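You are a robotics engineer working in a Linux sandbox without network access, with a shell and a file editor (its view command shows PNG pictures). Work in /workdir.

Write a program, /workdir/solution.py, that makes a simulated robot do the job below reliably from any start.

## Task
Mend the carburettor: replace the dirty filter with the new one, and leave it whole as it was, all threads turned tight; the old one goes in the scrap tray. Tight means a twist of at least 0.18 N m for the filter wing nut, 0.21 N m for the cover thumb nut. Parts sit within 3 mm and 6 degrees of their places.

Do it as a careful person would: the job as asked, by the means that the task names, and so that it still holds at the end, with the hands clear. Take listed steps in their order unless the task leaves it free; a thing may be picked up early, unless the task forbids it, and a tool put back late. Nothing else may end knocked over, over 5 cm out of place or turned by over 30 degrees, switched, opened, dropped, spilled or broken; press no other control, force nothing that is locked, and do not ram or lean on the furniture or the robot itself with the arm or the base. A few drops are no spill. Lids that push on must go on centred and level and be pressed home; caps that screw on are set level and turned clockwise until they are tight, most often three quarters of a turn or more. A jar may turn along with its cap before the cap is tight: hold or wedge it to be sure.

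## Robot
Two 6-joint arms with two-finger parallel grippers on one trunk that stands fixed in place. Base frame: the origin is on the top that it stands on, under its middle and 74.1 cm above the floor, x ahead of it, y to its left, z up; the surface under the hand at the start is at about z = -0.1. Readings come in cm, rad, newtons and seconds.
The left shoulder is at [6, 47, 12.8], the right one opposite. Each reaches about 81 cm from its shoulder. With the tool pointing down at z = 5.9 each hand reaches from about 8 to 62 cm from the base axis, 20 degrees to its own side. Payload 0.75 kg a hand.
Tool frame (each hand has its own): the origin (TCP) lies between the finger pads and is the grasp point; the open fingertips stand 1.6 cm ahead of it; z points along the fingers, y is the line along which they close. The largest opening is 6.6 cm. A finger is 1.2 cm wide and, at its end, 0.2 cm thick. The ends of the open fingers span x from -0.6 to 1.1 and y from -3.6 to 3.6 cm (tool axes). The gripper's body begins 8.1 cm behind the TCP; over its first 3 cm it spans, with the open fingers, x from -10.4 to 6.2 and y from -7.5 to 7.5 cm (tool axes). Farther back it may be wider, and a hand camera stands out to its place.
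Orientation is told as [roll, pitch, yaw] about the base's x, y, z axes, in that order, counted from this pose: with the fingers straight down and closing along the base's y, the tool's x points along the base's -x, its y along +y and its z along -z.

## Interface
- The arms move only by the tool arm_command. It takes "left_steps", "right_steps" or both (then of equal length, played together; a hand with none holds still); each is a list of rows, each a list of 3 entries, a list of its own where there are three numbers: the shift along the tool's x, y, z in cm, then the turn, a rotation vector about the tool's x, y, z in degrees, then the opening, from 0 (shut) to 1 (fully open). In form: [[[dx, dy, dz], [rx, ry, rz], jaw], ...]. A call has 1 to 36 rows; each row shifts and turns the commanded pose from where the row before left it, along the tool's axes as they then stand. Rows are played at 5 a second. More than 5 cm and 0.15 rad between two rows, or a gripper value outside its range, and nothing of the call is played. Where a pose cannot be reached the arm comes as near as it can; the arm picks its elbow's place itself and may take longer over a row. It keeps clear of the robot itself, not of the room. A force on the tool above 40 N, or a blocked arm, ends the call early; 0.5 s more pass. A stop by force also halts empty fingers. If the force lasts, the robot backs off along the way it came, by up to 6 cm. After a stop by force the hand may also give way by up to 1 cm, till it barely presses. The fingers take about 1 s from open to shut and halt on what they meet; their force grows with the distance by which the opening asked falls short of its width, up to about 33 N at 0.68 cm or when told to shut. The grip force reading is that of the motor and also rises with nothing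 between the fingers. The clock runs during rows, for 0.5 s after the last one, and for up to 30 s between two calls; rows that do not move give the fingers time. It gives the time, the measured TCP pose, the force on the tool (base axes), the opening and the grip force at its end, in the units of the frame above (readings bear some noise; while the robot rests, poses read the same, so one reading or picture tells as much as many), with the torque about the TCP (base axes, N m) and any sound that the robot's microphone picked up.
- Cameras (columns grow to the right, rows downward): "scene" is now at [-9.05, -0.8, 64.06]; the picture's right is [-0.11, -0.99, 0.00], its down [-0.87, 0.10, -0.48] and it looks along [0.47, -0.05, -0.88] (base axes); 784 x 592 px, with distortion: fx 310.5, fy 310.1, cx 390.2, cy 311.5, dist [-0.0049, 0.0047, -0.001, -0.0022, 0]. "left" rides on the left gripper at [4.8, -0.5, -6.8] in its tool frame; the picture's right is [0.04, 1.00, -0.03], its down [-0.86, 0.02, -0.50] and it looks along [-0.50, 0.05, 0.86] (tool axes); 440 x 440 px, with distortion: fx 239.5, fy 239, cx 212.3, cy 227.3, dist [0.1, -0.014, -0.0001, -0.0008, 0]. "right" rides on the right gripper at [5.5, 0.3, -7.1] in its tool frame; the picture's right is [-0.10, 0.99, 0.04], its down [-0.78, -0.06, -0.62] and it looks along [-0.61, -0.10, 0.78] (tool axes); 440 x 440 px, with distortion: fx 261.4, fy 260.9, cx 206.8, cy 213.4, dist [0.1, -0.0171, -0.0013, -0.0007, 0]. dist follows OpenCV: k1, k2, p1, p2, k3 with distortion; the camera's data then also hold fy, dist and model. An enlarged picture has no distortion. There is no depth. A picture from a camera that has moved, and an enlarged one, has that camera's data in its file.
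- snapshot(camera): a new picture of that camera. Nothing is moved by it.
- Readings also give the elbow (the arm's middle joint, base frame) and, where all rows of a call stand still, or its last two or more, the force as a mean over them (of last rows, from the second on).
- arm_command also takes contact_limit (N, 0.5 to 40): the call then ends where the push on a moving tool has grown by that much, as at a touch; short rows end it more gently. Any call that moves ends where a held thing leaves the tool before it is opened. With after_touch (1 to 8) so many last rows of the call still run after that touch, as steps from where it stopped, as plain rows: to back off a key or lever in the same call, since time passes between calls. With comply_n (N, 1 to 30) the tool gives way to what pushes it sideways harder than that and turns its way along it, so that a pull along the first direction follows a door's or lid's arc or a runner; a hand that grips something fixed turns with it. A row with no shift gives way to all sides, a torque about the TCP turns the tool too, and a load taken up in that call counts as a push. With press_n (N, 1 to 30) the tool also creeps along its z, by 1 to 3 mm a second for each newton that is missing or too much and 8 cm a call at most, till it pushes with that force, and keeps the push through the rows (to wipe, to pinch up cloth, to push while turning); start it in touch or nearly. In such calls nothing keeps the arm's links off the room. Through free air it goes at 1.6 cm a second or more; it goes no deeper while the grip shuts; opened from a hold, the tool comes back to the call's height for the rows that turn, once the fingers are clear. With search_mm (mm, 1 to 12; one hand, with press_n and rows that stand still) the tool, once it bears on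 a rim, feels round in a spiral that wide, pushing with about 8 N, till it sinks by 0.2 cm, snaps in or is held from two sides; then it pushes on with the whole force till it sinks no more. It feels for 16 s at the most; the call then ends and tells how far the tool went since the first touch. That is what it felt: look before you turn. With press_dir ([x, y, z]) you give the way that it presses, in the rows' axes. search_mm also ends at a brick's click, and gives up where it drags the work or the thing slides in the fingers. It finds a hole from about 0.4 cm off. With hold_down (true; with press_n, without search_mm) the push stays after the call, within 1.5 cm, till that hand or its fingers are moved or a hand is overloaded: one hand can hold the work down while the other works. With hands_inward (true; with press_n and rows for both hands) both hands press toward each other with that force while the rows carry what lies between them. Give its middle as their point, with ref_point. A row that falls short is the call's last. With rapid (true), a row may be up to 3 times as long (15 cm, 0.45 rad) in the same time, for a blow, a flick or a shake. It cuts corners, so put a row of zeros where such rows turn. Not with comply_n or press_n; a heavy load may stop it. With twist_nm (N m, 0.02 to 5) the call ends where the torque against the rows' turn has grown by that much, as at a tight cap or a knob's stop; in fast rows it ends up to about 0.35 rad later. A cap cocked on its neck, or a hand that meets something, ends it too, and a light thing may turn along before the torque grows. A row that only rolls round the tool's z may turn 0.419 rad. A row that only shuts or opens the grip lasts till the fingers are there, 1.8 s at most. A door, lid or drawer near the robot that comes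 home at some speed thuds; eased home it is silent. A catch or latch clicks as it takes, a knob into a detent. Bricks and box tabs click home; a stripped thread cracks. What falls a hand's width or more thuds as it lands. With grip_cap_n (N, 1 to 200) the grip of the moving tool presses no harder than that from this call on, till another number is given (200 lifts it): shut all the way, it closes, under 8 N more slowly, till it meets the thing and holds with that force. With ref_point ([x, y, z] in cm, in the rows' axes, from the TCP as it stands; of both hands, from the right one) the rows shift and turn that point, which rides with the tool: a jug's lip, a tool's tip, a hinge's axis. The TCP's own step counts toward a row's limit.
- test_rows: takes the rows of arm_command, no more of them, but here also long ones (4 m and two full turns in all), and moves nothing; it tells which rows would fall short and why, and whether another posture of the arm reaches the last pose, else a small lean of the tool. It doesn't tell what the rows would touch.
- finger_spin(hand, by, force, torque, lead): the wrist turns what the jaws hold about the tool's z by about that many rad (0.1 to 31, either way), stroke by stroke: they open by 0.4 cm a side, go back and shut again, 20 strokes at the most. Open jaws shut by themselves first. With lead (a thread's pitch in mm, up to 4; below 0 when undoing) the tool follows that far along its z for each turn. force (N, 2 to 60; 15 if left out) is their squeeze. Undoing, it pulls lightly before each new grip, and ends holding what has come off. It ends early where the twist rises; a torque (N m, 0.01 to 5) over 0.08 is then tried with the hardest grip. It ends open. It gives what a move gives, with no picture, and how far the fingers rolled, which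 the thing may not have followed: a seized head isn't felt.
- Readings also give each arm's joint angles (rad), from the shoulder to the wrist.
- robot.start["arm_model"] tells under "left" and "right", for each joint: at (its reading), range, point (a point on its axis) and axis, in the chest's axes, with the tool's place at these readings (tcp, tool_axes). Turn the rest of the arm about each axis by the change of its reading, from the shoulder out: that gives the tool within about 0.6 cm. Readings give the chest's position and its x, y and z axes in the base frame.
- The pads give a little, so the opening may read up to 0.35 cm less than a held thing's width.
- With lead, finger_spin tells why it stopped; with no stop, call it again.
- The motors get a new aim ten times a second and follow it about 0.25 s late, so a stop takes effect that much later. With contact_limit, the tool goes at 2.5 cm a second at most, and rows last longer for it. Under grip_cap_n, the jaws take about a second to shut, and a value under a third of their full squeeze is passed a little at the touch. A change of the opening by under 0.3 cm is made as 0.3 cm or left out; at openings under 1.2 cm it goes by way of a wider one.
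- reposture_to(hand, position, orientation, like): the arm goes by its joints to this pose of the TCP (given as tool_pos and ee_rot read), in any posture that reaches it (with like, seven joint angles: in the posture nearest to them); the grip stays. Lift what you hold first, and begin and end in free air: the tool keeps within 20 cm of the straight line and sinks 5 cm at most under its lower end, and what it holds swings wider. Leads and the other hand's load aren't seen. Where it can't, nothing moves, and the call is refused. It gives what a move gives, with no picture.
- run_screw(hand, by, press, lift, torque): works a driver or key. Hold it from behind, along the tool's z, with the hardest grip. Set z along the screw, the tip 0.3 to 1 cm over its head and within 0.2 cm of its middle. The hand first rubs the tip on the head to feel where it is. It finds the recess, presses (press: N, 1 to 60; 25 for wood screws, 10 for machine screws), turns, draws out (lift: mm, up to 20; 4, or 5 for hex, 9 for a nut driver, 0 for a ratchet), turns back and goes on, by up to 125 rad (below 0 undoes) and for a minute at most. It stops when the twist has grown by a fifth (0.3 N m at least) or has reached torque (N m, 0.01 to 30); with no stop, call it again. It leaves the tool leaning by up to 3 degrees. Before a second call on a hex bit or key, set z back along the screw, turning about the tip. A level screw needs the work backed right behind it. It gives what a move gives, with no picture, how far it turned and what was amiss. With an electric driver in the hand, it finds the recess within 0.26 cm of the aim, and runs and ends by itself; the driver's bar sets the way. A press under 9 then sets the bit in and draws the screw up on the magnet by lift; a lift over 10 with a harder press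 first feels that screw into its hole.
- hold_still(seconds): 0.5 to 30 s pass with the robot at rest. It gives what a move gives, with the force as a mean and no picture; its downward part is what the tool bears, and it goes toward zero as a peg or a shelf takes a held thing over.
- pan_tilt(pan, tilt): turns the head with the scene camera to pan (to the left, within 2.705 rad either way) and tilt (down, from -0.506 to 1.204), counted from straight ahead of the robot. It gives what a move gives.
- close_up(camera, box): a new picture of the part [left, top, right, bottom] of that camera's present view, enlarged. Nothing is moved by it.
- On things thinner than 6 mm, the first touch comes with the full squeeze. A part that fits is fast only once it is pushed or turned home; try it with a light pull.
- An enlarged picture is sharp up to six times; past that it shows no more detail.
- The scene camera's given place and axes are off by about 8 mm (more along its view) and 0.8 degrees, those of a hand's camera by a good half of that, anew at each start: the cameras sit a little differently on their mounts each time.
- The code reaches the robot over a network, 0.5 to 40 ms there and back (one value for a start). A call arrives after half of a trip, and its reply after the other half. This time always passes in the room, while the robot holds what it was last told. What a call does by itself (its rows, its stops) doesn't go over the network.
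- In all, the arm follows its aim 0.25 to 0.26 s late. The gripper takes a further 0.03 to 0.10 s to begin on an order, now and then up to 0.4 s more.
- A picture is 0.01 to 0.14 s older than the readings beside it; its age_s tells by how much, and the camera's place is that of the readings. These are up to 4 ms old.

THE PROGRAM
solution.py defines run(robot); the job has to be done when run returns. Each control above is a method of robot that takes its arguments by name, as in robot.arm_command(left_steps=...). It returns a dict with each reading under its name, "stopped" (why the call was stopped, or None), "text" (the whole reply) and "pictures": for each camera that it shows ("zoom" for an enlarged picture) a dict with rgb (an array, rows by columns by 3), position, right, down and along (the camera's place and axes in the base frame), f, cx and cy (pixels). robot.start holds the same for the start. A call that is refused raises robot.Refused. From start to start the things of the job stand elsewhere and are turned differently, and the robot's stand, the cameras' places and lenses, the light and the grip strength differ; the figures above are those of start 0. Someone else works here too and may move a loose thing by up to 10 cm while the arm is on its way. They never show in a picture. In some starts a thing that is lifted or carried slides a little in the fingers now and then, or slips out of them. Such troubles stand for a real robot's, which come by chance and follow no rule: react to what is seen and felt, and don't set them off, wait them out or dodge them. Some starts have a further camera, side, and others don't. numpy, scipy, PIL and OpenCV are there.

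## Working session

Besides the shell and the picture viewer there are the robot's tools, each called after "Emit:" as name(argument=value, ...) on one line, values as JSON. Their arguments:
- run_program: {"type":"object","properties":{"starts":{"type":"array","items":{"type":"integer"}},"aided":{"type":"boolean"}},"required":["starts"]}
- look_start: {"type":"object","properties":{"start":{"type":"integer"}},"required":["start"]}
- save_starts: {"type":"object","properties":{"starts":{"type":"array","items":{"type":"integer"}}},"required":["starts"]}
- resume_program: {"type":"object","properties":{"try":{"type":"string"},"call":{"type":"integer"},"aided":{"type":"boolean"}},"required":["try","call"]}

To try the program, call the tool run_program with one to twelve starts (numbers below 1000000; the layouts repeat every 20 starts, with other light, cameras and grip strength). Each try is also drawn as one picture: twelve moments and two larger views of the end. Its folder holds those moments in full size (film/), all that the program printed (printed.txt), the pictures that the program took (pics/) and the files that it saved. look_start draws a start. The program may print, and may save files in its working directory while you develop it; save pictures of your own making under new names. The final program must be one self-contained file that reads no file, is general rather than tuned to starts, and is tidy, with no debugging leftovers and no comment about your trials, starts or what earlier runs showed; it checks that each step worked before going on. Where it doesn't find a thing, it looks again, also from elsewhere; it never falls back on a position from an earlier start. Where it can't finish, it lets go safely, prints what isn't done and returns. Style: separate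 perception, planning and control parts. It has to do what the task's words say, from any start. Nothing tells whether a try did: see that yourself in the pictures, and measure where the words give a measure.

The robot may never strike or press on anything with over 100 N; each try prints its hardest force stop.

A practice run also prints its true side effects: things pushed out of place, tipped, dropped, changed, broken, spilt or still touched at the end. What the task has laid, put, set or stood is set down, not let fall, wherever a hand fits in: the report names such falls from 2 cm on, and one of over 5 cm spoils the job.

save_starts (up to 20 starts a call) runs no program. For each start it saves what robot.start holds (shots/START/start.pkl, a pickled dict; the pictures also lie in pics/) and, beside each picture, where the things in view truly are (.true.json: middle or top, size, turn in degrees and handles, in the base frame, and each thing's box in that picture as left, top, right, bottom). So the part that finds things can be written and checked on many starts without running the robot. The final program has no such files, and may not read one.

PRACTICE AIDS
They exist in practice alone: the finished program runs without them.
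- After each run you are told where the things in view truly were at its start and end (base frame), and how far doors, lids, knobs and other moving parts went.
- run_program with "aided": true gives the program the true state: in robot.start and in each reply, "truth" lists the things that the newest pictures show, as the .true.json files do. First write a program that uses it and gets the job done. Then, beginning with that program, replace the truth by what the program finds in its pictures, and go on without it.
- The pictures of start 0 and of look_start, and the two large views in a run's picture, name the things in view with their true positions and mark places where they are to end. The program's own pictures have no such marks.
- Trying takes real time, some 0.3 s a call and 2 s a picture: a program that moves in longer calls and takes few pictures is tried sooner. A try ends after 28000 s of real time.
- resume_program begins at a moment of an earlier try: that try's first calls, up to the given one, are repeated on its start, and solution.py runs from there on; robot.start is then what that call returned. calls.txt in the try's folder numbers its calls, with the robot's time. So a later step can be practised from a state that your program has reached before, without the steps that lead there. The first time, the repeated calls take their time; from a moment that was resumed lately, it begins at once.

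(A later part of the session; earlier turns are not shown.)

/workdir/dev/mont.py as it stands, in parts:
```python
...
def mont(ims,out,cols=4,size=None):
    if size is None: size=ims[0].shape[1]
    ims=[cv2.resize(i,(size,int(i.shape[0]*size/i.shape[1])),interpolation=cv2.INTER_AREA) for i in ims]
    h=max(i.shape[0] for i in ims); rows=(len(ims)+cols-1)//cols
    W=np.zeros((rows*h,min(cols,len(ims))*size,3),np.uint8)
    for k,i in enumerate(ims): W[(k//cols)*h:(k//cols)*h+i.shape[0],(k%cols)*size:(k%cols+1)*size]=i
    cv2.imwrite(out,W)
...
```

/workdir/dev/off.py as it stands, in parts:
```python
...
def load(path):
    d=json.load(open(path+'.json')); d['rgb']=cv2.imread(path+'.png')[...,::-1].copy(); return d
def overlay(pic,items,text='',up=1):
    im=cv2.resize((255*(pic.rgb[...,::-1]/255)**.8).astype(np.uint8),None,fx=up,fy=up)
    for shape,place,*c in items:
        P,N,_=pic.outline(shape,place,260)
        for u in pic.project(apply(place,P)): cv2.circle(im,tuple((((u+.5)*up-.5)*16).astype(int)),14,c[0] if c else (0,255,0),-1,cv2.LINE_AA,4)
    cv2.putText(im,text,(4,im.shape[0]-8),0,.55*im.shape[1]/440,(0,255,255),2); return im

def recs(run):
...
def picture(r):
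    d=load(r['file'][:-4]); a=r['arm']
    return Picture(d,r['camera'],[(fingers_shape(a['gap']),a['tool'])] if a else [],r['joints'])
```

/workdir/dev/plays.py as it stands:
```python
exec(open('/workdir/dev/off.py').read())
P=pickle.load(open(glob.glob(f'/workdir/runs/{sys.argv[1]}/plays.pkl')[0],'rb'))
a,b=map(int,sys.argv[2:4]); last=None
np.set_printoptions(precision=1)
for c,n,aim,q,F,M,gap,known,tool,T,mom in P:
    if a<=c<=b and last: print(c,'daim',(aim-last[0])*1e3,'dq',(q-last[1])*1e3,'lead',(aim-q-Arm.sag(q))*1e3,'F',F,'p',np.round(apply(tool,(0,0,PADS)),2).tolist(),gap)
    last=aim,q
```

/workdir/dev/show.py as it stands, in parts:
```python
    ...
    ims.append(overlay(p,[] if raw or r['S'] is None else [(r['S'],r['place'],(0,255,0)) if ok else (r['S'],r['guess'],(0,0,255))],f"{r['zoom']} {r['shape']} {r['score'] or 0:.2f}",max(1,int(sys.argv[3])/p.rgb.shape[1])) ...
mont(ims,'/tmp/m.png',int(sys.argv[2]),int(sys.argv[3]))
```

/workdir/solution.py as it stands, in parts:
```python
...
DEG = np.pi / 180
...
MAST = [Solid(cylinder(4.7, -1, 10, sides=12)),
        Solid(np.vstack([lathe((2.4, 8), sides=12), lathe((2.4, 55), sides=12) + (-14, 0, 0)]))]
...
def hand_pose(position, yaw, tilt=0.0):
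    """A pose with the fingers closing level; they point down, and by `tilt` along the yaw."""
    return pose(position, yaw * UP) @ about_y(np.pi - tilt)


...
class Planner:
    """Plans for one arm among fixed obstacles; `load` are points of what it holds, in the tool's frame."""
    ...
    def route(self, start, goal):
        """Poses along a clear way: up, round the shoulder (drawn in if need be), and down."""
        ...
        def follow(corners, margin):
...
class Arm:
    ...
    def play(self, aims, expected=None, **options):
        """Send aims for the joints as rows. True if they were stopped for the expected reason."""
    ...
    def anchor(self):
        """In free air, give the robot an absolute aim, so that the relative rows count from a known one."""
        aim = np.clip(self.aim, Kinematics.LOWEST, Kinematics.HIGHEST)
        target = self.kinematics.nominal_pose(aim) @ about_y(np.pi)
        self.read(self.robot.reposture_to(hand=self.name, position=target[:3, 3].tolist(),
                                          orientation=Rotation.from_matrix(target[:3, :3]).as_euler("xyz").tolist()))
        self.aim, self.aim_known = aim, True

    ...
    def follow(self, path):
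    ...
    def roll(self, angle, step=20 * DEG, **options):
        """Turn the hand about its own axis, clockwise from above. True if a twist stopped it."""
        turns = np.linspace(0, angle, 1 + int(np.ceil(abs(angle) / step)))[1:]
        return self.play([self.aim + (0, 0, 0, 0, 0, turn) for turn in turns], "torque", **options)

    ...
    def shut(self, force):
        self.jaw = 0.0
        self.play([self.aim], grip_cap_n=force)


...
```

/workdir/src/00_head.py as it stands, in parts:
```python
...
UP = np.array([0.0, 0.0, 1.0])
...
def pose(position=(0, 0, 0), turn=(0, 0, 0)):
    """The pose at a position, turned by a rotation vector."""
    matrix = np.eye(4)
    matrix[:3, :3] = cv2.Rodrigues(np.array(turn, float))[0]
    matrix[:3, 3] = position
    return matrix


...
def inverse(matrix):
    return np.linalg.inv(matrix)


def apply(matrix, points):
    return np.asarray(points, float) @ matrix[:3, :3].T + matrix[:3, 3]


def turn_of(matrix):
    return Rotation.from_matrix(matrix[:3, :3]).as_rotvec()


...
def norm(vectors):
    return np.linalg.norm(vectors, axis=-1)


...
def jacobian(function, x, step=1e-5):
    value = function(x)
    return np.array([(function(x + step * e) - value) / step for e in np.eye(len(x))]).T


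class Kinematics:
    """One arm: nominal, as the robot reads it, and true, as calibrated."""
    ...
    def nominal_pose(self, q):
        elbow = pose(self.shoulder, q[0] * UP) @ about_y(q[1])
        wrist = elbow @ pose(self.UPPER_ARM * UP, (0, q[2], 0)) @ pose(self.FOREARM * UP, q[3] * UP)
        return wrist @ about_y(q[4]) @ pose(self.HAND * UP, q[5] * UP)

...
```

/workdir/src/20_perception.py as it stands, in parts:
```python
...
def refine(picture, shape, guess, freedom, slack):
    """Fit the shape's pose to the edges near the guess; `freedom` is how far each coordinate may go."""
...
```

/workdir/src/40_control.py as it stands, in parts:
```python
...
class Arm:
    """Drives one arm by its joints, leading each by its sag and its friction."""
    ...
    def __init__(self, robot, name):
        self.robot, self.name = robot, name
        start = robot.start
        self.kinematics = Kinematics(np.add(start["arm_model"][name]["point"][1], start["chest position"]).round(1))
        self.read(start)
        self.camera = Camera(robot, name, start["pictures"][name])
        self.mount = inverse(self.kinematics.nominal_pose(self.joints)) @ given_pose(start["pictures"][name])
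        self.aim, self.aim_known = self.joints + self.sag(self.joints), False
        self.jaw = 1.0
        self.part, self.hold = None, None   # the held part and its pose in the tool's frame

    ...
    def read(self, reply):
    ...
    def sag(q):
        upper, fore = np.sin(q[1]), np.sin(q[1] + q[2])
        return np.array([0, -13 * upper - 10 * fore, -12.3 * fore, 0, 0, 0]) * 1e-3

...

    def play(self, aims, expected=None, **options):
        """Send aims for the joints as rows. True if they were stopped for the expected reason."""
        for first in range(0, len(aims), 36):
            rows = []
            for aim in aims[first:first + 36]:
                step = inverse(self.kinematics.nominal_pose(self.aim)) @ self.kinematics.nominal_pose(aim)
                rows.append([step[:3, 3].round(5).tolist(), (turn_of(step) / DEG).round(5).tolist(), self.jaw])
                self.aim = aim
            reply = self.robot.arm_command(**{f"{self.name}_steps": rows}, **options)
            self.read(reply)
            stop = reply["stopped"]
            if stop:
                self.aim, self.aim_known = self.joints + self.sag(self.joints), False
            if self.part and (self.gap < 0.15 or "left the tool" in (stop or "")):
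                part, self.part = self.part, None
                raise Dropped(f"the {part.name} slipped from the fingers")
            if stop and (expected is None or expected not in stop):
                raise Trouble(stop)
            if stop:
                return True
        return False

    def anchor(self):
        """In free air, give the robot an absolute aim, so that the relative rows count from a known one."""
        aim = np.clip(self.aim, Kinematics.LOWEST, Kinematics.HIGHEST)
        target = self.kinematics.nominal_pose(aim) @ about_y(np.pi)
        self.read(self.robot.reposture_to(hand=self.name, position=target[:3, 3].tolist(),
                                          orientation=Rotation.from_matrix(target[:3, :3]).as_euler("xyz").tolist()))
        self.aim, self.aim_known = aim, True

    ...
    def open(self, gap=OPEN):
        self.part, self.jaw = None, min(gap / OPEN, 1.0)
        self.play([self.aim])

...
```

```bash
cd /workdir && cat > /tmp/a.py <<'EOF'
exec(open('/workdir/dev/off.py').read())
P=pickle.load(open('runs/024_start128/plays.pkl','rb'))
for c,n,aim,q,F,M,gap,known,tool,T,mom in P:
    if c>=398: print(c,aim,q,tool[:3,3])
EOF
python /tmp/a.py; tail -4 runs/024_start128/calls.txt; grep calib runs/024_start128/log.txt | sed -n '11p;17p'; python dev/plays.py 024_start122 640 690 | sed 's/  */ /g'
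```

```text
398 [ 1.11  0.75  0.71 -0.01  1.6  -2.81] [ 1.11  0.77  0.73 -0.01  1.6  -2.79] [28.72 -0.94 16.79]
399 [ 1.11  0.77  0.68 -0.01  1.62 -2.79] [ 1.11  0.77  0.71 -0.01  1.61 -2.79] [28.8  -0.86 17.21]
400 [ 1.11  0.81  0.47 -0.01  1.78 -2.79] [ 1.11  0.84  0.5  -0.01  1.78 -2.79] [28.84 -0.79 19.69]
401 [ 1.04  0.28  1.33 -0.    1.44 -0.87] [ 1.1   0.73  0.71  0.01  1.61 -2.48] [28.62 -1.17 19.17]
398 607.5 s arm_command
399 608.4 s arm_command
400 611.1 s arm_command
401 613.1 s arm_command
 38 132 calib [0. 0.34 -0.41 0.42 2.92 1.28] [-0.15 -0.15 0.76] [28.76 -0.96 -0.26] [0.36 0.27 2.99 0.39 0.56 0.98 0.39 0.58]
 53 184 calib [0. 0.44 -0.1 1.81 -0.55 3.26] [0.19 0.58 -0.01] [30.6 -0.74 -0.7] [0.53 0.46 0.46 0.4]
640 daim [ 0. 0.4 2.2 0. -6.5 -0.1] dq [ 0.1 -0.4 1.4 -0.2 -2.7 0.1] lead [ -6.6 13.9 -14.7 5.3 10.4 -12.5] F [ 0.5 -2.4 1.2] p [18.46, 6.88, 18.11] 1.38
641 daim [ 0. 0.4 6.1 0. -6.5 -0.1] dq [-0.7 -0.6 3.6 1.3 -5.2 -0.3] lead [ -5.9 15. -12.3 4. 9.1 -12.3] F [ 0.6 -2.1 1.4] p [18.47, 6.86, 18.03] 1.38
642 daim [0. 0. 0. 0. 1.5 0. ] dq [-0. 0.1 0.1 0. -0.1 0. ] lead [ -5.9 14.9 -12.4 4. 10.8 -12.3] F [ 0.2 -2.7 1.8] p [18.47, 6.86, 18.02] 1.38
643 daim [0. 0. 0. 0. 1.6 0. ] dq [-0. 0.8 2. 0.4 -1.4 -0. ] lead [ -5.9 14.1 -14.4 3.6 13.7 -12.2] F [ 0.6 -2.9 2.5] p [18.47, 6.88, 17.93] 1.38
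644 daim [ 0. 0.5 6. 0. -9.6 -0.1] dq [ 0.1 0. 5.6 -0.3 -7.4 0.1] lead [ -6. 14.6 -14. 4. 11.5 -12.4] F [ 1.4 -2.7 2.5] p [18.47, 6.85, 17.76] 1.38
645 daim [0. 0. 0. 0. 1.9 0. ] dq [ 0. -0.1 1.2 0.5 -1.7 -0. ] lead [ -6. 14.7 -15.2 3.5 15. -12.4] F [-0.2 -1.6 2.2] p [18.48, 6.85, 17.73] 1.38
646 daim [0. 0. 0. 0. 2.1 0. ] dq [ 0.5 -0. 3.6 -0.1 -1.1 0.3] lead [ -6.5 14.7 -18.8 3.6 18.2 -12.7] F [ 0.3 -3.9 2.8] p [18.48, 6.91, 17.62] 1.38
647 daim [ 0. 0.5 5.9 0. -10.4 -0.1] dq [-0.1 0.1 4.9 -0.2 -6.6 0. ] lead [ -6.4 15.2 -17.8 3.8 14.4 -12.7] F [ 0.7 -4. 3. ] p [18.48, 6.89, 17.47] 1.38
648 daim [ 0. 0.6 5.9 0. -6.5 -0.1] dq [-0.2 -0.3 2.8 0.7 -4.2 -0.1] lead [ -6.2 16. -14.6 3.2 12.2 -12.7] F [ 0.6 -1.8 3.3] p [18.49, 6.87, 17.4] 1.38
649 daim [0. 0. 0. 0. 1.7 0. ] dq [-0. -0.4 1.6 -0. -1.7 0. ] lead [ -6.2 16.4 -16.3 3.2 15.6 -12.7] F [-0.1 -2. 2.4] p [18.49, 6.87, 17.37] 1.38
650 daim [0. 0. 0. 0. 1.6 0. ] dq [ 0.1 0.3 2.7 3.2 0.9 -0.1] lead [ -6.2 16.1 -19. -0. 16.2 -12.6] F [-0.7 -0.2 0.7] p [18.53, 6.97, 17.28] 1.38
651 daim [ 0. 0. 0. -3.9 0. 0. ] dq [ 0. -0.1 0.1 0. 0.1 0. ] lead [ -6.3 16.2 -19.1 -3.9 16.1 -12.6] F [ 1.6 -2.9 2. ] p [18.53, 6.98, 17.28] 1.38
652 daim [ 0. 0. 0. -2.4 -17.7 0. ] dq [-0.3 0.2 2. -0.7 -8.7 -0.1] lead [ -6. 16. -21.1 -5.6 7.1 -12.6] F [-0.4 -0.7 4.6] p [18.55, 6.84, 17.21] 1.38
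653 daim [ 0. 0. 0. -1.6 2.9 0. ] dq [ 1.5 0.1 0. -3.5 0.2 -0.1] lead [ -7.5 16. -21.1 -3.7 9.9 -12.5] F [-0.5 -0.7 2.4] p [18.54, 6.84, 17.21] 1.38
654 daim [ 0. 0. 0. -1.3 2.8 0. ] dq [ 0.5 0.1 0.1 -1.1 -0.1 1.3] lead [ -8. 15.8 -21.2 -4. 12.8 -13.8] F [ 0.9 -0.8 3.5] p [18.54, 6.84, 17.2] 1.38
655 daim [ 0. 0. 0. -1.3 2.8 0. ] dq [-0. -0.1 1.5 -2.2 0.1 0.1] lead [ -8. 15.9 -22.8 -3. 15.5 -13.9] F [-0.6 1.6 -0.5] p [18.48, 6.86, 17.16] 1.38
656 daim [ 0. 0.6 5.8 10.5 -0.6 -0.1] dq [ 0.5 0.4 2.9 8.8 -1.2 -0.2] lead [ -8.4 16.2 -19.9 -1.3 16.2 -13.8] F [-0.3 -1.4 0.9] p [18.66, 6.96, 17.06] 1.38
657 daim [ 0. 0. 0. -8.2 0. 0. ] dq [-0.2 -0.8 0.2 -3.4 0.6 0. ] lead [ -8.2 17. -20. -6.2 15.5 -13.8] F [ 0.1 -0.2 -0.3] p [18.58, 6.96, 17.08] 1.38
658 daim [ 0. 0. 0. -3.4 0. 0. ] dq [-0.1 0.4 -0.3 -2.9 0.2 0.1] lead [ -8.1 16.6 -19.8 -6.7 15.3 -13.9] F [ 0.1 -0.7 0.5] p [18.52, 6.94, 17.07] 1.38
659 daim [ 0. 0. 0. -1.6 0. 0. ] dq [-0. -0.1 -0.1 -2.3 -0.4 0.1] lead [ -8.1 16.7 -19.7 -6.1 15.7 -14. ] F [0.2 0.2 0.5] p [18.48, 6.91, 17.08] 1.38
660 daim [-0. 0.7 5.8 13.3 -6.4 -0.1] dq [-0.1 0.5 2.6 1.9 -4.4 -0.1] lead [ -8.1 16.8 -16.5 5.3 13.7 -14. ] F [-0.6 -0.6 1.3] p [18.52, 6.89, 16.98] 1.38
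661 daim [ 0. 0. 0. -7.5 1.3 0. ] dq [0.3 0.2 0.1 2.3 3.6 0. ] lead [ -8.4 16.6 -16.6 -4.5 11.4 -14. ] F [0.3 0. 1.3] p [18.56, 6.98, 16.97] 1.38
662 daim [ 0. 0. 0. -3.1 -12.9 0. ] dq [-0.1 0. -0. -3.8 -6.1 0.2] lead [ -8.3 16.6 -16.5 -3.8 4.5 -14.2] F [-1.4 3.6 -0.2] p [18.52, 6.84, 16.97] 1.38
663 daim [0. 0. 0. 0. 2.7 0. ] dq [0. 0. 0. 0. 0. 0.] lead [ -8.3 16.6 -16.5 -3.8 7.3 -14.2] F [-0.2 4.3 0.2] p [18.52, 6.84, 16.97] 1.38
664 daim [0. 0. 0. 0. 2.7 0. ] dq [0. 0. 0. 0. 0. 0.] lead [ -8.3 16.6 -16.5 -3.8 10. -14.2] F [-0.3 -0.2 1.2] p [18.52, 6.84, 16.97] 1.38
665 daim [0. 0. 0. 0. 2.7 0. ] dq [-0.1 0. 0.4 -0. -0.6 -0.1] lead [ -8.1 16.6 -16.9 -3.7 13.4 -14.1] F [ 0.6 -2.4 3. ] p [18.51, 6.83, 16.96] 1.38
666 daim [0. 0. 0. 0. 2.9 0. ] dq [ 0. -0.5 1. -0. -0.5 0. ] lead [ -8.1 17.1 -17.9 -3.7 16.7 -14.1] F [ 1. -3.2 2.6] p [18.51, 6.85, 16.95] 1.38
667 daim [0. 0. 0. 0. 2.4 0. ] dq [ 0. -0.2 -0. -0.9 6.8 -0. ] lead [ -8.1 17.3 -17.9 -2.8 12.3 -14.1] F [-0.5 1.2 -0.6] p [18.45, 6.98, 16.96] 1.38
668 daim [ 0. 0.7 5.7 10.6 -8.2 -0.1] dq [ 0.2 0.6 2. 1.4 -7.8 0.1] lead [ -8.3 17.4 -14.1 6.4 11.9 -14.3] F [-0.4 -1.7 2.8] p [18.52, 6.87, 16.88] 1.38
669 daim [ 0. 0. 0. -8. 1.7 0. ] dq [-0. -0. 2.2 -0.7 -0.1 0. ] lead [ -8.3 17.5 -16.3 -0.9 13.7 -14.3] F [ 0.8 -2.3 2.9] p [18.49, 6.92, 16.82] 1.38
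670 daim [ 0. 0.7 5.7 8. -8.1 -0.1] dq [-0.1 -0.2 4.7 -0.2 -5.2 0. ] lead [ -8.2 18.4 -15.4 7.3 10.8 -14.4] F [-0.2 -1.9 1.4] p [18.48, 6.92, 16.68] 1.38
671 daim [ 0. 0.8 5.6 0. -6.4 -0.1] dq [ 0.6 -0. 5.1 0.5 -7.7 1.4] lead [ -8.8 19.3 -14.9 6.8 12.1 -15.8] F [-1. -2. 2.6] p [18.52, 6.9, 16.53] 1.38
672 daim [ 0. 0. 0. -9. 1.2 0. ] dq [0.1 0.3 1.5 3.3 0.4 0.9] lead [ -9. 19. -16.4 -5.5 12.9 -16.7] F [ 1.4 -1.2 2.5] p [18.58, 6.96, 16.48] 1.38
673 daim [ 0. 0. 0. -3.5 0. 0. ] dq [-0.8 -0.4 2.2 -1.9 -2. -5.3] lead [ -8.2 19.3 -18.6 -7.1 14.9 -11.4] F [-0.4 1.9 0.2] p [18.51, 6.95, 16.43] 1.38
674 daim [ 0. 0.8 5.5 12.5 -7.5 -0.1] dq [-0.2 1.6 3.5 0.5 -7.4 -0.1] lead [ -8. 18.6 -16.6 5. 14.7 -11.4] F [ 0.9 -2. 2.2] p [18.53, 6.88, 16.26] 1.38
675 daim [ 0. 0. 0. -7.4 1.6 0. ] dq [0.5 0.3 0.2 1.6 3.7 0.1] lead [ -8.6 18.4 -16.9 -4.1 12.6 -11.5] F [-0.5 3.2 -0.8] p [18.56, 6.98, 16.24] 1.38
676 daim [ 0. 0. 0. -3.1 0. 0. ] dq [-0.3 -0.2 1.2 -2.3 -3.4 0. ] lead [ -8.3 18.6 -18.1 -4.9 16.1 -11.6] F [ 0.4 -1.7 1.9] p [18.52, 6.92, 16.21] 1.38
677 daim [-0. 0.9 5.5 10.5 -8. -0.1] dq [ 0.3 1.4 1.5 2.8 -3.2 -0. ] lead [ -8.5 18. -14.1 2.8 11.3 -11.6] F [ 1.5 -1.6 2.8] p [18.59, 6.91, 16.11] 1.38
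678 daim [ 0. 0. 0. -8.4 1.4 0. ] dq [-0.2 0.3 4.5 -3. -4.6 0.2] lead [ -8.4 17.7 -18.7 -2.6 17.3 -11.8] F [ 0.5 -2.6 2.5] p [18.52, 6.91, 15.96] 1.38
679 daim [ 0. 0. 0. -1.4 0.9 0. ] dq [ 0.4 -0.2 0.3 -0.4 5.9 0.2] lead [ -8.8 17.9 -19. -3.6 12.3 -11.9] F [-1. 3.8 -0.4] p [18.49, 7.03, 15.96] 1.38
680 daim [ 0. 0. 0. -1.6 -17.1 0. ] dq [ -0.4 -0.2 3.6 0.2 -14.4 -0.1] lead [ -8.3 18.2 -22.7 -5.4 9.6 -11.8] F [ 0.8 -0.8 3.6] p [18.54, 6.83, 15.86] 1.38
681 daim [ 0. 0. 0. -1.2 3.2 0. ] dq [ 0.1 0.1 0.7 -1.4 -1.1 0.2] lead [ -8.5 18. -23.4 -5.2 13.9 -12. ] F [-0.8 4.7 -0.4] p [18.52, 6.82, 15.83] 1.38
682 daim [0. 0. 0. 0. 3.3 0. ] dq [-0.1 0.1 0.1 -0.1 -0.1 -0.1] lead [ -8.3 17.9 -23.5 -5.2 17.2 -11.9] F [-1.1 4.2 -0.8] p [18.51, 6.82, 15.83] 1.38
683 daim [0. 0. 0. 0. 3.3 0. ] dq [ 0.3 0.5 -0.4 -1.8 1.1 0.3] lead [ -8.6 17.4 -23.1 -3.4 19.4 -12.2] F [0.6 2.1 0. ] p [18.49, 6.82, 15.82] 1.38
684 daim [0. 0. 0. 0. 3. 0.] dq [0. 0. 0. 0. 0. 0.] lead [ -8.6 17.4 -23.1 -3.4 22.4 -12.2] F [ 0.8 -1.5 1.3] p [18.49, 6.82, 15.82] 1.38
685 daim [0. 0. 0. 0. 3. 0.] dq [-0.3 -0.1 0. 0. 11.4 -0.3] lead [ -8.3 17.5 -23.1 -3.4 14. -11.9] F [-1.5 4.7 -2.6] p [18.4, 7.04, 15.82] 1.38
686 daim [ 0. 0. 0. 0. -20.5 0. ] dq [ -0.1 -0.3 -0. -0. -10.7 0.1] lead [ -8.2 17.8 -23.1 -3.4 4.2 -12. ] F [-1.4 6.4 1.1] p [18.46, 6.83, 15.83] 1.38
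687 daim [0. 0. 0. 0. 2.5 0. ] dq [ 0.1 0. -0. 0.1 -0. 0.1] lead [ -8.4 17.8 -23. -3.5 6.8 -12.1] F [0.2 2.6 4. ] p [18.47, 6.83, 15.83] 1.38
688 daim [0. 0. 0. 0. 2.6 0. ] dq [-0. 0.1 0.1 0. -0.1 0. ] lead [ -8.4 17.7 -23.1 -3.5 9.4 -12.1] F [-0.8 2.1 1.1] p [18.47, 6.83, 15.83] 1.38
689 daim [0. 0. 0. 0. 2.6 0. ] dq [-0. -0.1 0.5 -0. -1.1 0. ] lead [ -8.4 17.8 -23.6 -3.5 13. -12.1] F [ 1. -0.4 2.6] p [18.47, 6.82, 15.82] 1.38
690 daim [0. 0. 0. 0. 2.8 0. ] dq [-0.2 1.1 -0.3 -1.8 3.6 0. ] lead [ -8.2 16.7 -23.4 -1.7 12.2 -12.1] F [-1. 5.3 -1.2] p [18.41, 6.87, 15.78] 1.38
```

```bash
cd /workdir && cat >> dev/off.py <<'EOF'
def plot(series,out='/tmp/m.png',W=1500,H=170,x=None):
    im=np.full((H*len(series),W,3),255,np.uint8)
    for k,(name,ys) in enumerate(series):
        ys=np.atleast_2d(ys); lo,hi=np.nanpercentile(ys,.5),np.nanpercentile(ys,99.5); lo,hi=lo-.1*(hi-lo),hi+.1*(hi-lo)
        xs=np.arange(ys.shape[1]) if x is None else np.array(x); X=lambda v:int(60+(v-xs.min())/(np.ptp(xs))*(W-70)); Y=lambda v:int(k*H+H-(np.clip(v,lo,hi)-lo)/(hi-lo)*H)
        cv2.line(im,(0,k*H),(W,k*H),(0,0,0)); cv2.line(im,(60,Y(0)),(W,Y(0)),(180,180,180))
        for t in np.linspace(xs.min(),xs.max(),13): cv2.putText(im,f'{t:.0f}',(X(t),k*H+H-3),0,.35,(0,0,0))
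        for y,c in zip(ys,[(255,0,0),(0,0,255),(0,160,0)]):
            for a,b in zip(xs,y):
                if np.isfinite(b): cv2.circle(im,(X(a),Y(b)),2,c,-1)
        cv2.putText(im,name,(2,k*H+H//2),0,.45,(0,0,0)); cv2.putText(im,f'{hi:.2f}',(2,k*H+14),0,.45,(0,0,0)); cv2.putText(im,f'{lo:.2f}',(2,k*H+H-4),0,.45,(0,0,0))
    cv2.imwrite(out,im)
def torques(K,q,F,M):
    T=K.nominal_pose(q); J=jacobian(lambda v:np.r_[K.nominal_pose(v)[:3,3]/100,turn_of(K.nominal_pose(v)@inverse(T))],q)
    return -J.T@np.r_[F,M]
EOF
cat > /tmp/a.py <<'EOF'
exec(open('/workdir/dev/off.py').read())
P=pickle.load(open('runs/024_start128/plays.pkl','rb')); K=Kinematics(np.array([6,-47,12.8]))
for c,n,aim,q,F,M,gap,known,tool,T,mom in P:
    if c in(399,400): print(K.nominal_pose(aim-Arm.sag(q)+Arm.SLIDING_LEAD*[0,1,1,0,0,0])[:3,3],K.nominal_pose(aim-Arm.sag(q)+Arm.SLIDING_LEAD*[0,-1,1,0,0,0])[:3,3],K.nominal_pose(q)[:3,3])
P=[p for p in pickle.load(open('runs/024_start122/plays.pkl','rb')) if p[1]=='left']; K=Kinematics(np.array([6,47,12.8]))
L=np.array([(p[2]-p[3]-Arm.sag(p[3]))*1e3 for p in P]); Tq=np.array([torques(K,p[3],p[4],p[10]) for p in P])
S=[]
for j in range(6):
    dl,dt=np.diff(L[:,j]),np.diff(Tq[:,j]); ok=np.abs(dl)<40; kp=(dl[ok]@dt[ok])/(dl[ok]@dl[ok]); print(j+1,kp*1e3)
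    S.append((f'j{j+1}',np.clip([L[:,j]-Tq[:,j]/kp],-40,40)))
plot(S,x=[p[0] for p in P])
EOF
python /tmp/a.py
```

```text
[29.31 -0.21 16.6 ] [29.27 -0.29 17.7 ] [29.32 -0.16 17.37]
[29.4  -0.03 20.42] [29.33 -0.18 21.52] [29.37 -0.08 19.82]
1 30.49561233572674
2 39.066067174972275
3 155.08086831722284
4 13.014546310730179
5 19.8462662337941
6 8.066816174844256
```

View /tmp/m.png

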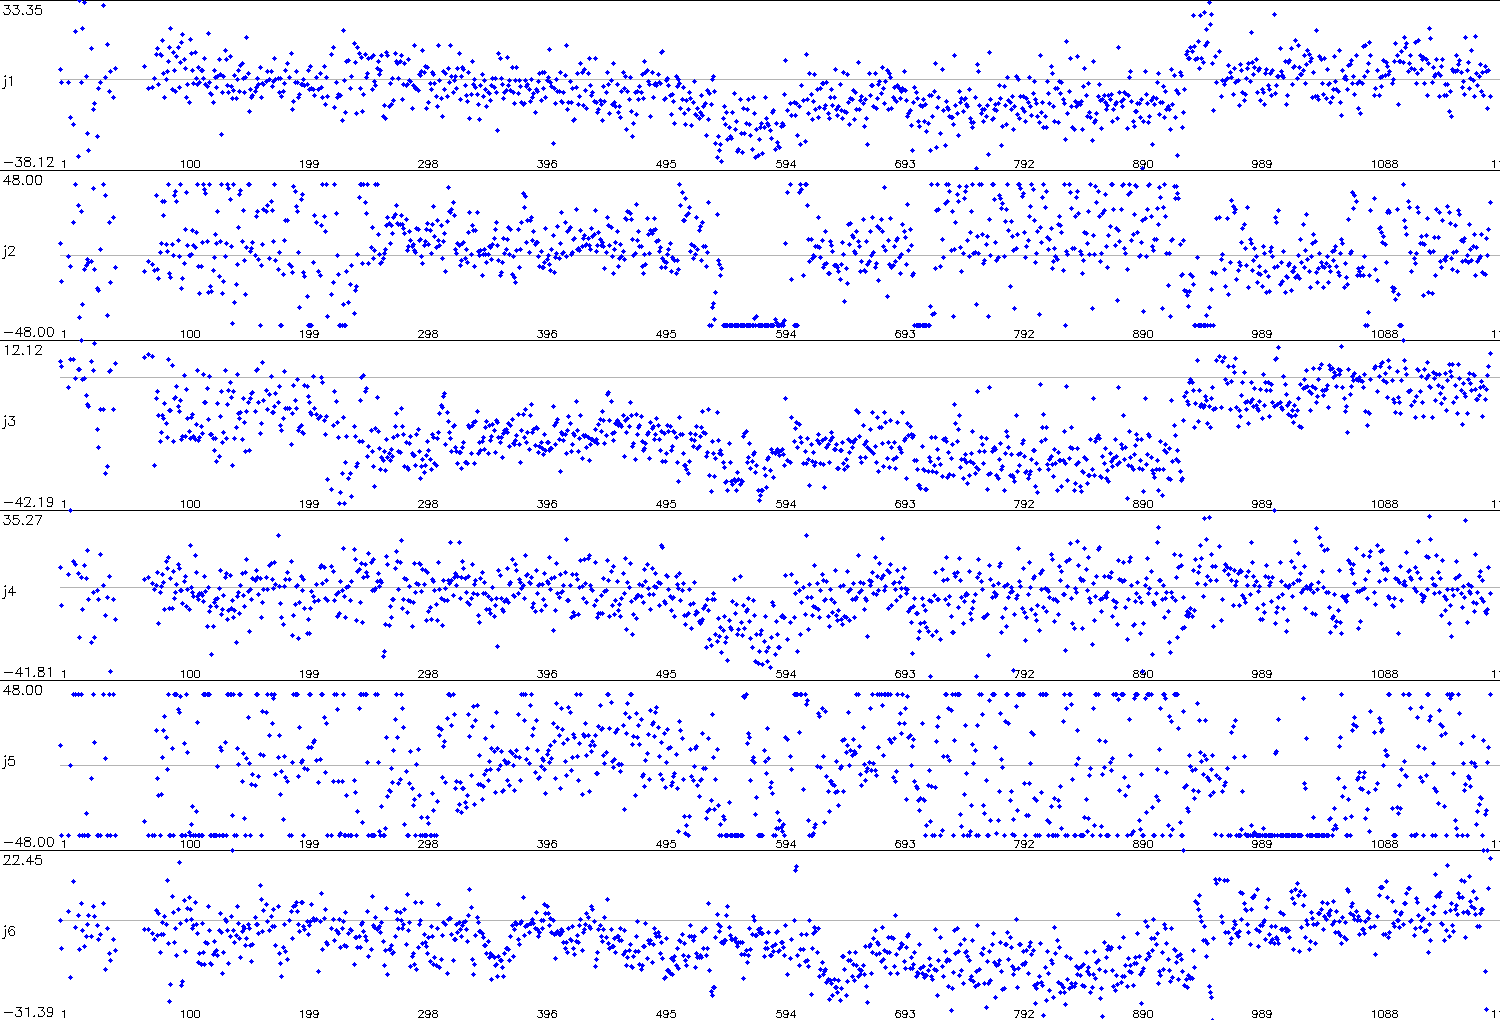

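```bash
cd /workdir && cat > /tmp/exp.py <<'EOF'
np.set_printoptions(precision=1,suppress=True,linewidth=200)
def run(robot):
    a=Arm(robot,'left'); a.anchor()
    P=Planner(a.kinematics,[(s,np.eye(4)) for s in MAST])
    home=hand_pose((32,15,28),-1); a.follow(P.route(a.tool,home)); a.anchor(); base=a.aim.copy()
    def probe(name):
        qs=[]
        for s in (1,-1):
            a.play([base+s*.02,base+s*.04,base+s*.04,base+s*.03,base+s*.02,base+s*.01,base]); qs.append(a.joints)
        q=np.mean(qs,0); print(name,(base-q-a.sag(q))*1e3,'fric',(qs[0]-qs[1])*500)
        a.anchor()
    probe('anchored'); probe('anchored')
    for _ in range(6): a.roll(2.5); a.roll(-2.5,12*DEG)
    probe('rolls')
    for _ in range(30): a.play([base+np.random.randn(6)*.003])
    probe('tiny')
    for _ in range(5): a.shut(30); a.open()
    probe('jaw')
    for g in (hand_pose((30,47,31),0),hand_pose((25,30,15),1.2),hand_pose((32,15,25),-1,.7)):
        for _ in range(2): a.follow(P.route(a.tool,g)); a.follow(P.route(a.tool,home))
        probe('travel')
    r=robot.arm_command(left_steps=[[[1,0,0],[0,0,0],1]]); print(r['text'][:900])
EOF
cat src/[0-4]*.py /tmp/exp.py > solution.py
```

```text
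(no output)
```

Emit:
run_program(starts=[122], aided=true)

```text
start 122: the program ran to its end; ended at 184 s after 96 calls; force stops 0; side effects: none; picture: runs/025_start122/film.png
truly, at the start (base frame, cm): new filter middle [29.7, -1.9, 2.3], turned -44.0 degrees; filter cover middle [18.1, 6.9, 12.9], turned -86.0 degrees; cover thumb nut middle [18.1, 6.9, 18.3], turned -86.0 degrees; scrap tray top [21.4, -15.1, -0.2], turned 180.0 degrees; scrap tray middle [21.4, -15.1, 1.0], turned 180.0 degrees; leaflet middle [48.8, 12.1, 12.7], turned -90.0 degrees
truly, at the end (base frame, cm): new filter middle [29.7, -1.9, 2.3], turned -44.0 degrees; filter cover middle [18.1, 6.9, 12.9], turned -86.0 degrees; cover thumb nut middle [18.1, 6.9, 18.3], turned -86.0 degrees; scrap tray top [21.4, -15.1, -0.2], turned 180.0 degrees; leaflet middle [48.8, 12.1, 12.7], turned -90.0 degrees; scrap tray middle [21.4, -15.1, 1.0], turned 180.0 degrees
anchored [-1.4 -2.7  6.4  0.4 -0.5  0.8] fric [ 5.6 12.1  3.   3.7  3.   5.7]
anchored [-2.4 -1.6  1.8 -0.5 -0.3  0.4] fric [ 2.7 11.4  7.   5.6  3.9  3.8]
rolls [ 2.  -2.4  4.6 -0.3 -2.4 12.2] fric [ 4.7 10.8  7.5  4.4  1.   5.6]
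tiny [ 1.5 -3.1  4.6 -1.7  1.   1.3] fric [ 4.1 12.1  3.4  3.2  2.5  2.7]
jaw [-2.4 -0.1  1.7  0.1 -1.9 -1.5] fric [2.6 9.9 7.3 5.  2.8 0.1]
travel [ 2.   0.1 -4.2 -0.9  6.5 -0.7] fric [ 5.6 14.8  1.8  2.7  6.6  2.6]
travel [-2.  -5.1 -0.5  0.8  5.5  2.3] fric [ 4.8 10.   9.8  2.3 -0.3  4.4]
travel [-0.2 -4.3  9.7 -0.9 -5.3  0.8] fric [ 5.6 13.5  3.6  1.9  5.7  6. ]
clock: 183.6
left_tool_pos: [31.19, 15.54, 27.98]
left_ee_rot: [0.0, -0.002, -1.012]
left_ft_force: [5.0, -8.7, 4.2]
left_moment: [0.03, 0.09, 0.08]
left_finger_gap: 6.6
left_grip_force: 0.0
left_joint angles: [0.895, 0.173, 0.0, 1.175, 0.0, 1.792, -0.117]
left_elbow: [12.92, 38.38, 41.29]
right_tool_pos: [26.16, -12.21, 33.81]
right_ee_rot: [-0.021, 0.011, 0.005]
right_ft_force: [-3.0, -4.9, -5.7]
right_moment: [0.11, -0.04, 0.08]
right_finger_gap: 6.6
right_grip_force: 0.1
right_joint angles: [1.045, 0.281, 0.0, 0.812, 0.0, 2.073, 1.038]
right_elbow: [13.0, -34.81, 39.99]
left joints allow a turn about the tool's z of: [2.793, -3.142]
chest position: [0.02, 0.0, 12.81]
chest axes: [[1.0, 0.0, 0.0], [0.0, 1.0, 0.0], [0.0, 0.0, 1.0]]
head pan, tilt: [-0.201, 0.972]
```

```bash
cd /workdir && cat > /tmp/exp.py <<'EOF'
np.set_printoptions(precision=1,suppress=True,linewidth=200)
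def run(robot):
    a=Arm(robot,'left'); a.anchor()
    P=Planner(a.kinematics,[(s,np.eye(4)) for s in MAST])
    home=hand_pose((32,25,22),-1); a.follow(P.route(a.tool,home)); a.anchor(); base=a.aim.copy()
    def mean():
        qs=[]
        for s in (1,-1)*3:
            rows=[[[s*k*.5,s*k*.25,s*k*.5],[0,0,0],1] for k in (1,1,-1,-1)]
            rows=[[[0,0,0],[s,s,s],1]]+rows[:-1]+[[rows[-1][0],[-s,-s,-s],1]]
            a.read(robot.arm_command(left_steps=rows)); qs.append(a.joints)
        return a.kinematics.nominal_pose(np.mean(qs,0))
    ref=mean()
    def probe(name):
        d=inverse(ref)@mean(); print(name,'mm',d[:3,3]*10,'mrad',turn_of(d)*1e3)
        a.anchor()
    probe('anchored'); probe('anchored')
    def rep(rows,n):
        for _ in range(n): robot.arm_command(left_steps=rows)
    z=[0,0,0]
    rep([[[.004,0,0],z,1]]*36,3); probe('x .004*108=4.3')
    rep([[z,[0,0,.004],1]]*36,6); probe('rz .004*216=15')
    rep([[[1.004,0,0],z,1],[[-1,0,0],z,1]]*18,6); probe('x 1.004-1 *108=4.3')
    rep([[z,[0,0,18],1]]*8+[[z,[0,0,-12],1]]*12,6); probe('rolls round')
    for _ in range(6): rep([[z,[0,0,18],1]]*8,1); rep([[z,[0,0,-12],1]]*12,1)
    probe('rolls round split')
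    for _ in range(6): rep([[[2,0,0],z,1]]*2,1); rep([[[-.5,0,0],z,1]]*8,1)
    probe('shifts split')
    for _ in range(6): rep([[z,[6,0,0],1]]*2,1); rep([[z,[-2,0,0],1]]*6,1)
    probe('tilts split')
EOF
cat src/[0-4]*.py /tmp/exp.py > solution.py
```

```text
(no output)
```

Emit:
run_program(starts=[122], aided=true)

```text
start 122: the program ran to its end; ended at 310 s after 129 calls; force stops 0; side effects: none; picture: runs/026_start122/film.png
truly, at the start (base frame, cm): new filter middle [29.7, -1.9, 2.3], turned -44.0 degrees; filter cover middle [18.1, 6.9, 12.9], turned -86.0 degrees; cover thumb nut middle [18.1, 6.9, 18.3], turned -86.0 degrees; scrap tray top [21.4, -15.1, -0.2], turned 180.0 degrees; scrap tray middle [21.4, -15.1, 1.0], turned 180.0 degrees; leaflet middle [48.8, 12.1, 12.7], turned -90.0 degrees
truly, at the end (base frame, cm): new filter middle [29.7, -1.9, 2.3], turned -44.0 degrees; filter cover middle [18.1, 6.9, 12.9], turned -86.0 degrees; cover thumb nut middle [18.1, 6.9, 18.3], turned -86.0 degrees; scrap tray top [21.4, -15.1, -0.2], turned 180.0 degrees; leaflet middle [48.8, 12.1, 12.7], turned -90.0 degrees; scrap tray middle [21.4, -15.1, 1.0], turned 180.0 degrees
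anchored mm [ 0.1 -0.4  0.2] mrad [-0.5  0.2 -0.6]
anchored mm [-0.2 -0.6  0.1] mrad [-1.  -0.1 -1.1]
x .004*108=4.3 mm [ 0.  -0.4 -0.5] mrad [-1.5  1.1 -1. ]
rz .004*216=15 mm [-0.2 -0.2 -0.3] mrad [-2.1 -1.  -1. ]
x 1.004-1 *108=4.3 mm [ 0.  -0.2  0. ] mrad [-1.3  1.1 -2.1]
rolls round mm [-0.5 -0.3 -0.5] mrad [-0.9 -0.8 -2. ]
rolls round split mm [-0.2 -0.2 -0.4] mrad [-2.9  0.  -1.9]
shifts split mm [ 0.2 -0.7 -0.3] mrad [-2.6 -0.5 -1.9]
tilts split mm [-0.2 -0.6 -0.1] mrad [ 0.  -0.5 -1.6]
```

```bash
cd /workdir && python - <<'EOF'
p='src/40_control.py'; s=open(p).read()
s=s.replace("""                step = inverse(self.kinematics.nominal_pose(self.aim)) @ self.kinematics.nominal_pose(aim)
                rows.append([step[:3, 3].round(5).tolist(), (turn_of(step) / DEG).round(5).tolist(), self.jaw])
                self.aim = aim
""","""                step = inverse(self.commanded) @ self.kinematics.nominal_pose(aim)
                shift, turn = step[:3, 3].round(2), (turn_of(step) / DEG).round(2)   # as the robot rounds them
                rows.append([shift.tolist(), turn.tolist(), self.jaw])
                self.aim, self.commanded = aim, self.commanded @ pose(shift, turn * DEG)
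""")
s=s.replace("""        self.aim, self.aim_known = self.joints + self.sag(self.joints), False
        self.jaw""","""        self.guess_aim()
        self.jaw""")
s=s.replace("self.aim, self.aim_known = self.joints + self.sag(self.joints), False","self.guess_aim()")
s=s.replace("""    def play(self""","""    def guess_aim(self):
        \"\"\"After a stop the robot holds the arm where it is, with an aim that is only roughly known.\"\"\"
        self.aim, self.aim_known = self.joints + self.sag(self.joints), False
        self.commanded = self.kinematics.nominal_pose(self.aim)

    def play(self""")
s=s.replace("self.aim, self.aim_known = aim, True","self.aim, self.aim_known, self.commanded = aim, True, self.kinematics.nominal_pose(aim)")
open(p,'w').write(s)
EOF
cat > /tmp/a.py <<'EOF'
exec(open('/workdir/dev/off.py').read())
ims=[]
for run in ['023_start120','024_start121','024_start122','024_start128']:
    for r in recs(run):
        if r['arm'] and r['place'] is not None and r['shape'] not in('CARBURETTOR','TRAY') and not r['arm']['held'] and norm(r['place'][:2,3]-r['axis'][:2])<1:
            p=picture(r); part=globals()[r['shape']]; seat=r['axis']+part.seat*UP
            f=refine(p,r['S'],r['place'],np.array((2,2,2,.001,.001,.3)),.1)
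            top=apply(f.place,(0,0,r['S'].height*.8)); ray=top-p.eye; t=((r['axis']-p.eye)[:2]@ray[:2])/(ray[:2]@ray[:2])
            print(run,r['zoom'],r['shape'],'free',f.place[:3,3]-seat,'on axis',p.eye+t*ray-seat-(0,0,r['S'].height*.8),f'ratio {t:.3f} dist {norm(ray):.1f} {f.score:.2f}',p.rgb.shape[:2],round(p.focal))
EOF
python /tmp/a.py; for r in 120 121 122 128; do grep calib runs/024_start$r/log.txt | grep -B1 "calibrate 5" | head -1; done
```

```text
023_start120 57 THUMB_NUT free [-0.01  0.11  0.29] on axis [0.04 0.02 0.05] ratio 1.020 dist 13.0 0.61 (440, 440) 1325
023_start120 156 COVER free [ 0.04 -0.02  0.18] on axis [0.02 0.01 0.3 ] ratio 0.991 dist 14.9 0.71 (440, 440) 604
023_start120 173 WING_NUT free [ 0.04  0.   -0.02] on axis [0.03 0.02 0.01] ratio 0.997 dist 13.1 0.53 (440, 440) 1122
023_start120 329 DIRTY_FILTER free [ 0.02 -0.07  0.02] on axis [-0.01 -0.01  0.06] ratio 0.994 dist 12.7 0.51 (440, 440) 689
023_start120 586 NEW_FILTER free [ 0.02  0.07 -0.04] on axis [ 0.05  0.02 -0.17] ratio 1.011 dist 13.7 0.57 (440, 440) 834
024_start121 56 THUMB_NUT free [-0.04 -0.08  0.2 ] on axis [-0.06 -0.03  0.35] ratio 0.988 dist 13.2 0.63 (440, 440) 1213
024_start121 133 COVER free [-0.02 -0.22  0.14] on axis [-0.09 -0.03  0.66] ratio 0.963 dist 14.9 0.62 (440, 440) 542
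024_start121 152 WING_NUT free [-0.06 -0.1  -0.07] on axis [-0.08 -0.03  0.12] ratio 0.986 dist 13.7 0.49 (440, 440) 1042
024_start122 80 THUMB_NUT free [0.01 0.02 0.23] on axis [0.01 0.   0.19] ratio 1.003 dist 13.2 0.66 (440, 440) 1287
024_start122 174 COVER free [-0.05 -0.1   0.63] on axis [-0.09 -0.03  0.85] ratio 0.984 dist 14.3 0.68 (440, 440) 565
024_start122 192 WING_NUT free [-0.02 -0.1   0.7 ] on axis [-0.05 -0.01  0.9 ] ratio 0.983 dist 13.0 0.46 (440, 440) 1114
024_start122 216 DIRTY_FILTER free [-0.01 -0.11 -0.01] on axis [-0.03 -0.01  0.1 ] ratio 0.989 dist 13.5 0.63 (440, 440) 727
024_start122 605 NEW_FILTER free [ 0.    0.02 -0.02] on axis [ 0.01  0.   -0.05] ratio 1.003 dist 13.6 0.60 (440, 440) 789
024_start122 732 WING_NUT free [ 0.02 -0.05  0.72] on axis [0.01 0.   0.83] ratio 0.990 dist 12.7 0.46 (440, 440) 1090
024_start122 961 WING_NUT free [-0.05 -0.03  0.08] on axis [-0.   0.   0.2] ratio 0.990 dist 13.3 0.56 (440, 440) 1102
024_start122 1089 COVER free [0.01 0.04 0.22] on axis [0.03 0.01 0.11] ratio 1.008 dist 14.6 0.69 (440, 440) 553
024_start122 1123 THUMB_NUT free [0.   0.02 0.64] on axis [0.01 0.   0.61] ratio 1.003 dist 12.6 0.64 (440, 440) 1256
024_start122 1188 THUMB_NUT free [ 0.05 -0.    0.3 ] on axis [0.01 0.01 0.19] ratio 1.009 dist 13.3 0.66 (440, 440) 1287
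024_start128 67 THUMB_NUT free [ 0.01 -0.07  0.21] on axis [ 0.04 -0.02  0.08] ratio 1.011 dist 12.7 0.68 (440, 440) 1256
024_start128 195 COVER free [ 0.08 -0.01  0.02] on axis [ 0.07 -0.04  0.07] ratio 0.997 dist 13.8 0.72 (440, 440) 534
024_start128 214 WING_NUT free [ 0.04 -0.04 -0.03] on axis [ 0.05 -0.02 -0.07] ratio 1.004 dist 11.9 0.55 (440, 440) 1006
 32 124 calib [0. 0.16 0.08 -3.06 -2.22 0.2] [0.48 0.18 0.41] [30.82 6.97 -0.34] [0.65 0.49 0.52 0.68 0.45 0.61 0.58 0.89 0.94]
 32 108 calib [0. 0.15 0.34 -5.19 -0.49 -0.24] [0.27 -0.01 -0.5] [27.01 11.65 -0.94] [1.66 0.77 1.18 0.83 0.87 0.69 1.08 0.81 0.65]
 46 160 calib [0. -0.19 0.6 1.36 -1.05 -1.93] [-0.22 0.08 -0.23] [18.5 7.09 -0.62] [0.7 1.3 0.54 0.71 0.61 0.29 0.76 0.75 0.71]
 41 142 calib [0. 0.37 -0.39 0.46 2.89 1.25] [-0.17 -0.14 0.76] [28.75 -0.94 -0.28] [0.5 0.31 2.37 0.37 0.53 1.04 0.41 0.59 0.5]
```

```bash
cd /workdir && grep -A3 -e "#174" -e "#192" runs/024_start122/log.txt | cut -c1-220; cat > /tmp/a.py <<'EOF'
exec(open('/workdir/dev/off.py').read())
ims=[]
for run,zs in [('024_start122',[174,192,1188]),('024_start121',[9,13]),('024_start120',[13])]:
    R=recs(run)
    for z in zs:
        r=min(R,key=lambda r:abs(r['zoom']-z)); p=picture(r)
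        ims.append(overlay(p,[(r['S'],r['place'])],f"{run[-3:]} {r['zoom']}",1.5))
mont(ims,'/tmp/m.png',3)
EOF
python /tmp/a.py
```

```text
 174 418 locate[0.0s] #174 COVER 0.88 d [-0.05 -0.07 0.69] [18.44 7.01 8.87] yaw -3 lean [-0.08 -0.07] <T dirty [18.1, 6.9, 11.1] y-86 t0>
 177 422 . settle (2) | l [-0.15 0.01 18.01] y-72 t -0.2 F [-0.4 1.5 -1.3] M -0.01 gap 6.57
 178 423 . shut (1) | l [-0.1 0.03 18.01] y-72 t -0.2 F [-0.7 3.5 -0.2] M -0.05 gap 3.83 <T cover [18.0, 6.8, 13.5] y98 t1>
 178 423 lift Site[18.5 7.09 8.18]
--
 192 450 locate[0.1s] #192 WING_NUT 0.57 d [-0.01 -0.14 0.6] [18.49 6.95 14.58] yaw 41 lean [-0.01 0.01] <T wing [18.1, 6.9, 15.6] y-140 t0>
 193 451 . roll (1) False | l [-0.06 0.24 20.47] y-116 t 0.2 F [2.5 -5.2 2.6] M 0.06 gap 6.60
 198 456 . settle (4) | l [-0.01 0.02 16.] y-117 t -0.1 F [-1.6 4.7 -2.] M 0.00 gap 6.60
 199 458 . shut (1) | l [-0.06 -0.17 15.99] y-117 t 0.3 F [-0.2 -2.2 0.9] M 0.03 gap 1.39 <T wing [18.1, 6.9, 15.6] y-139 t0>
```

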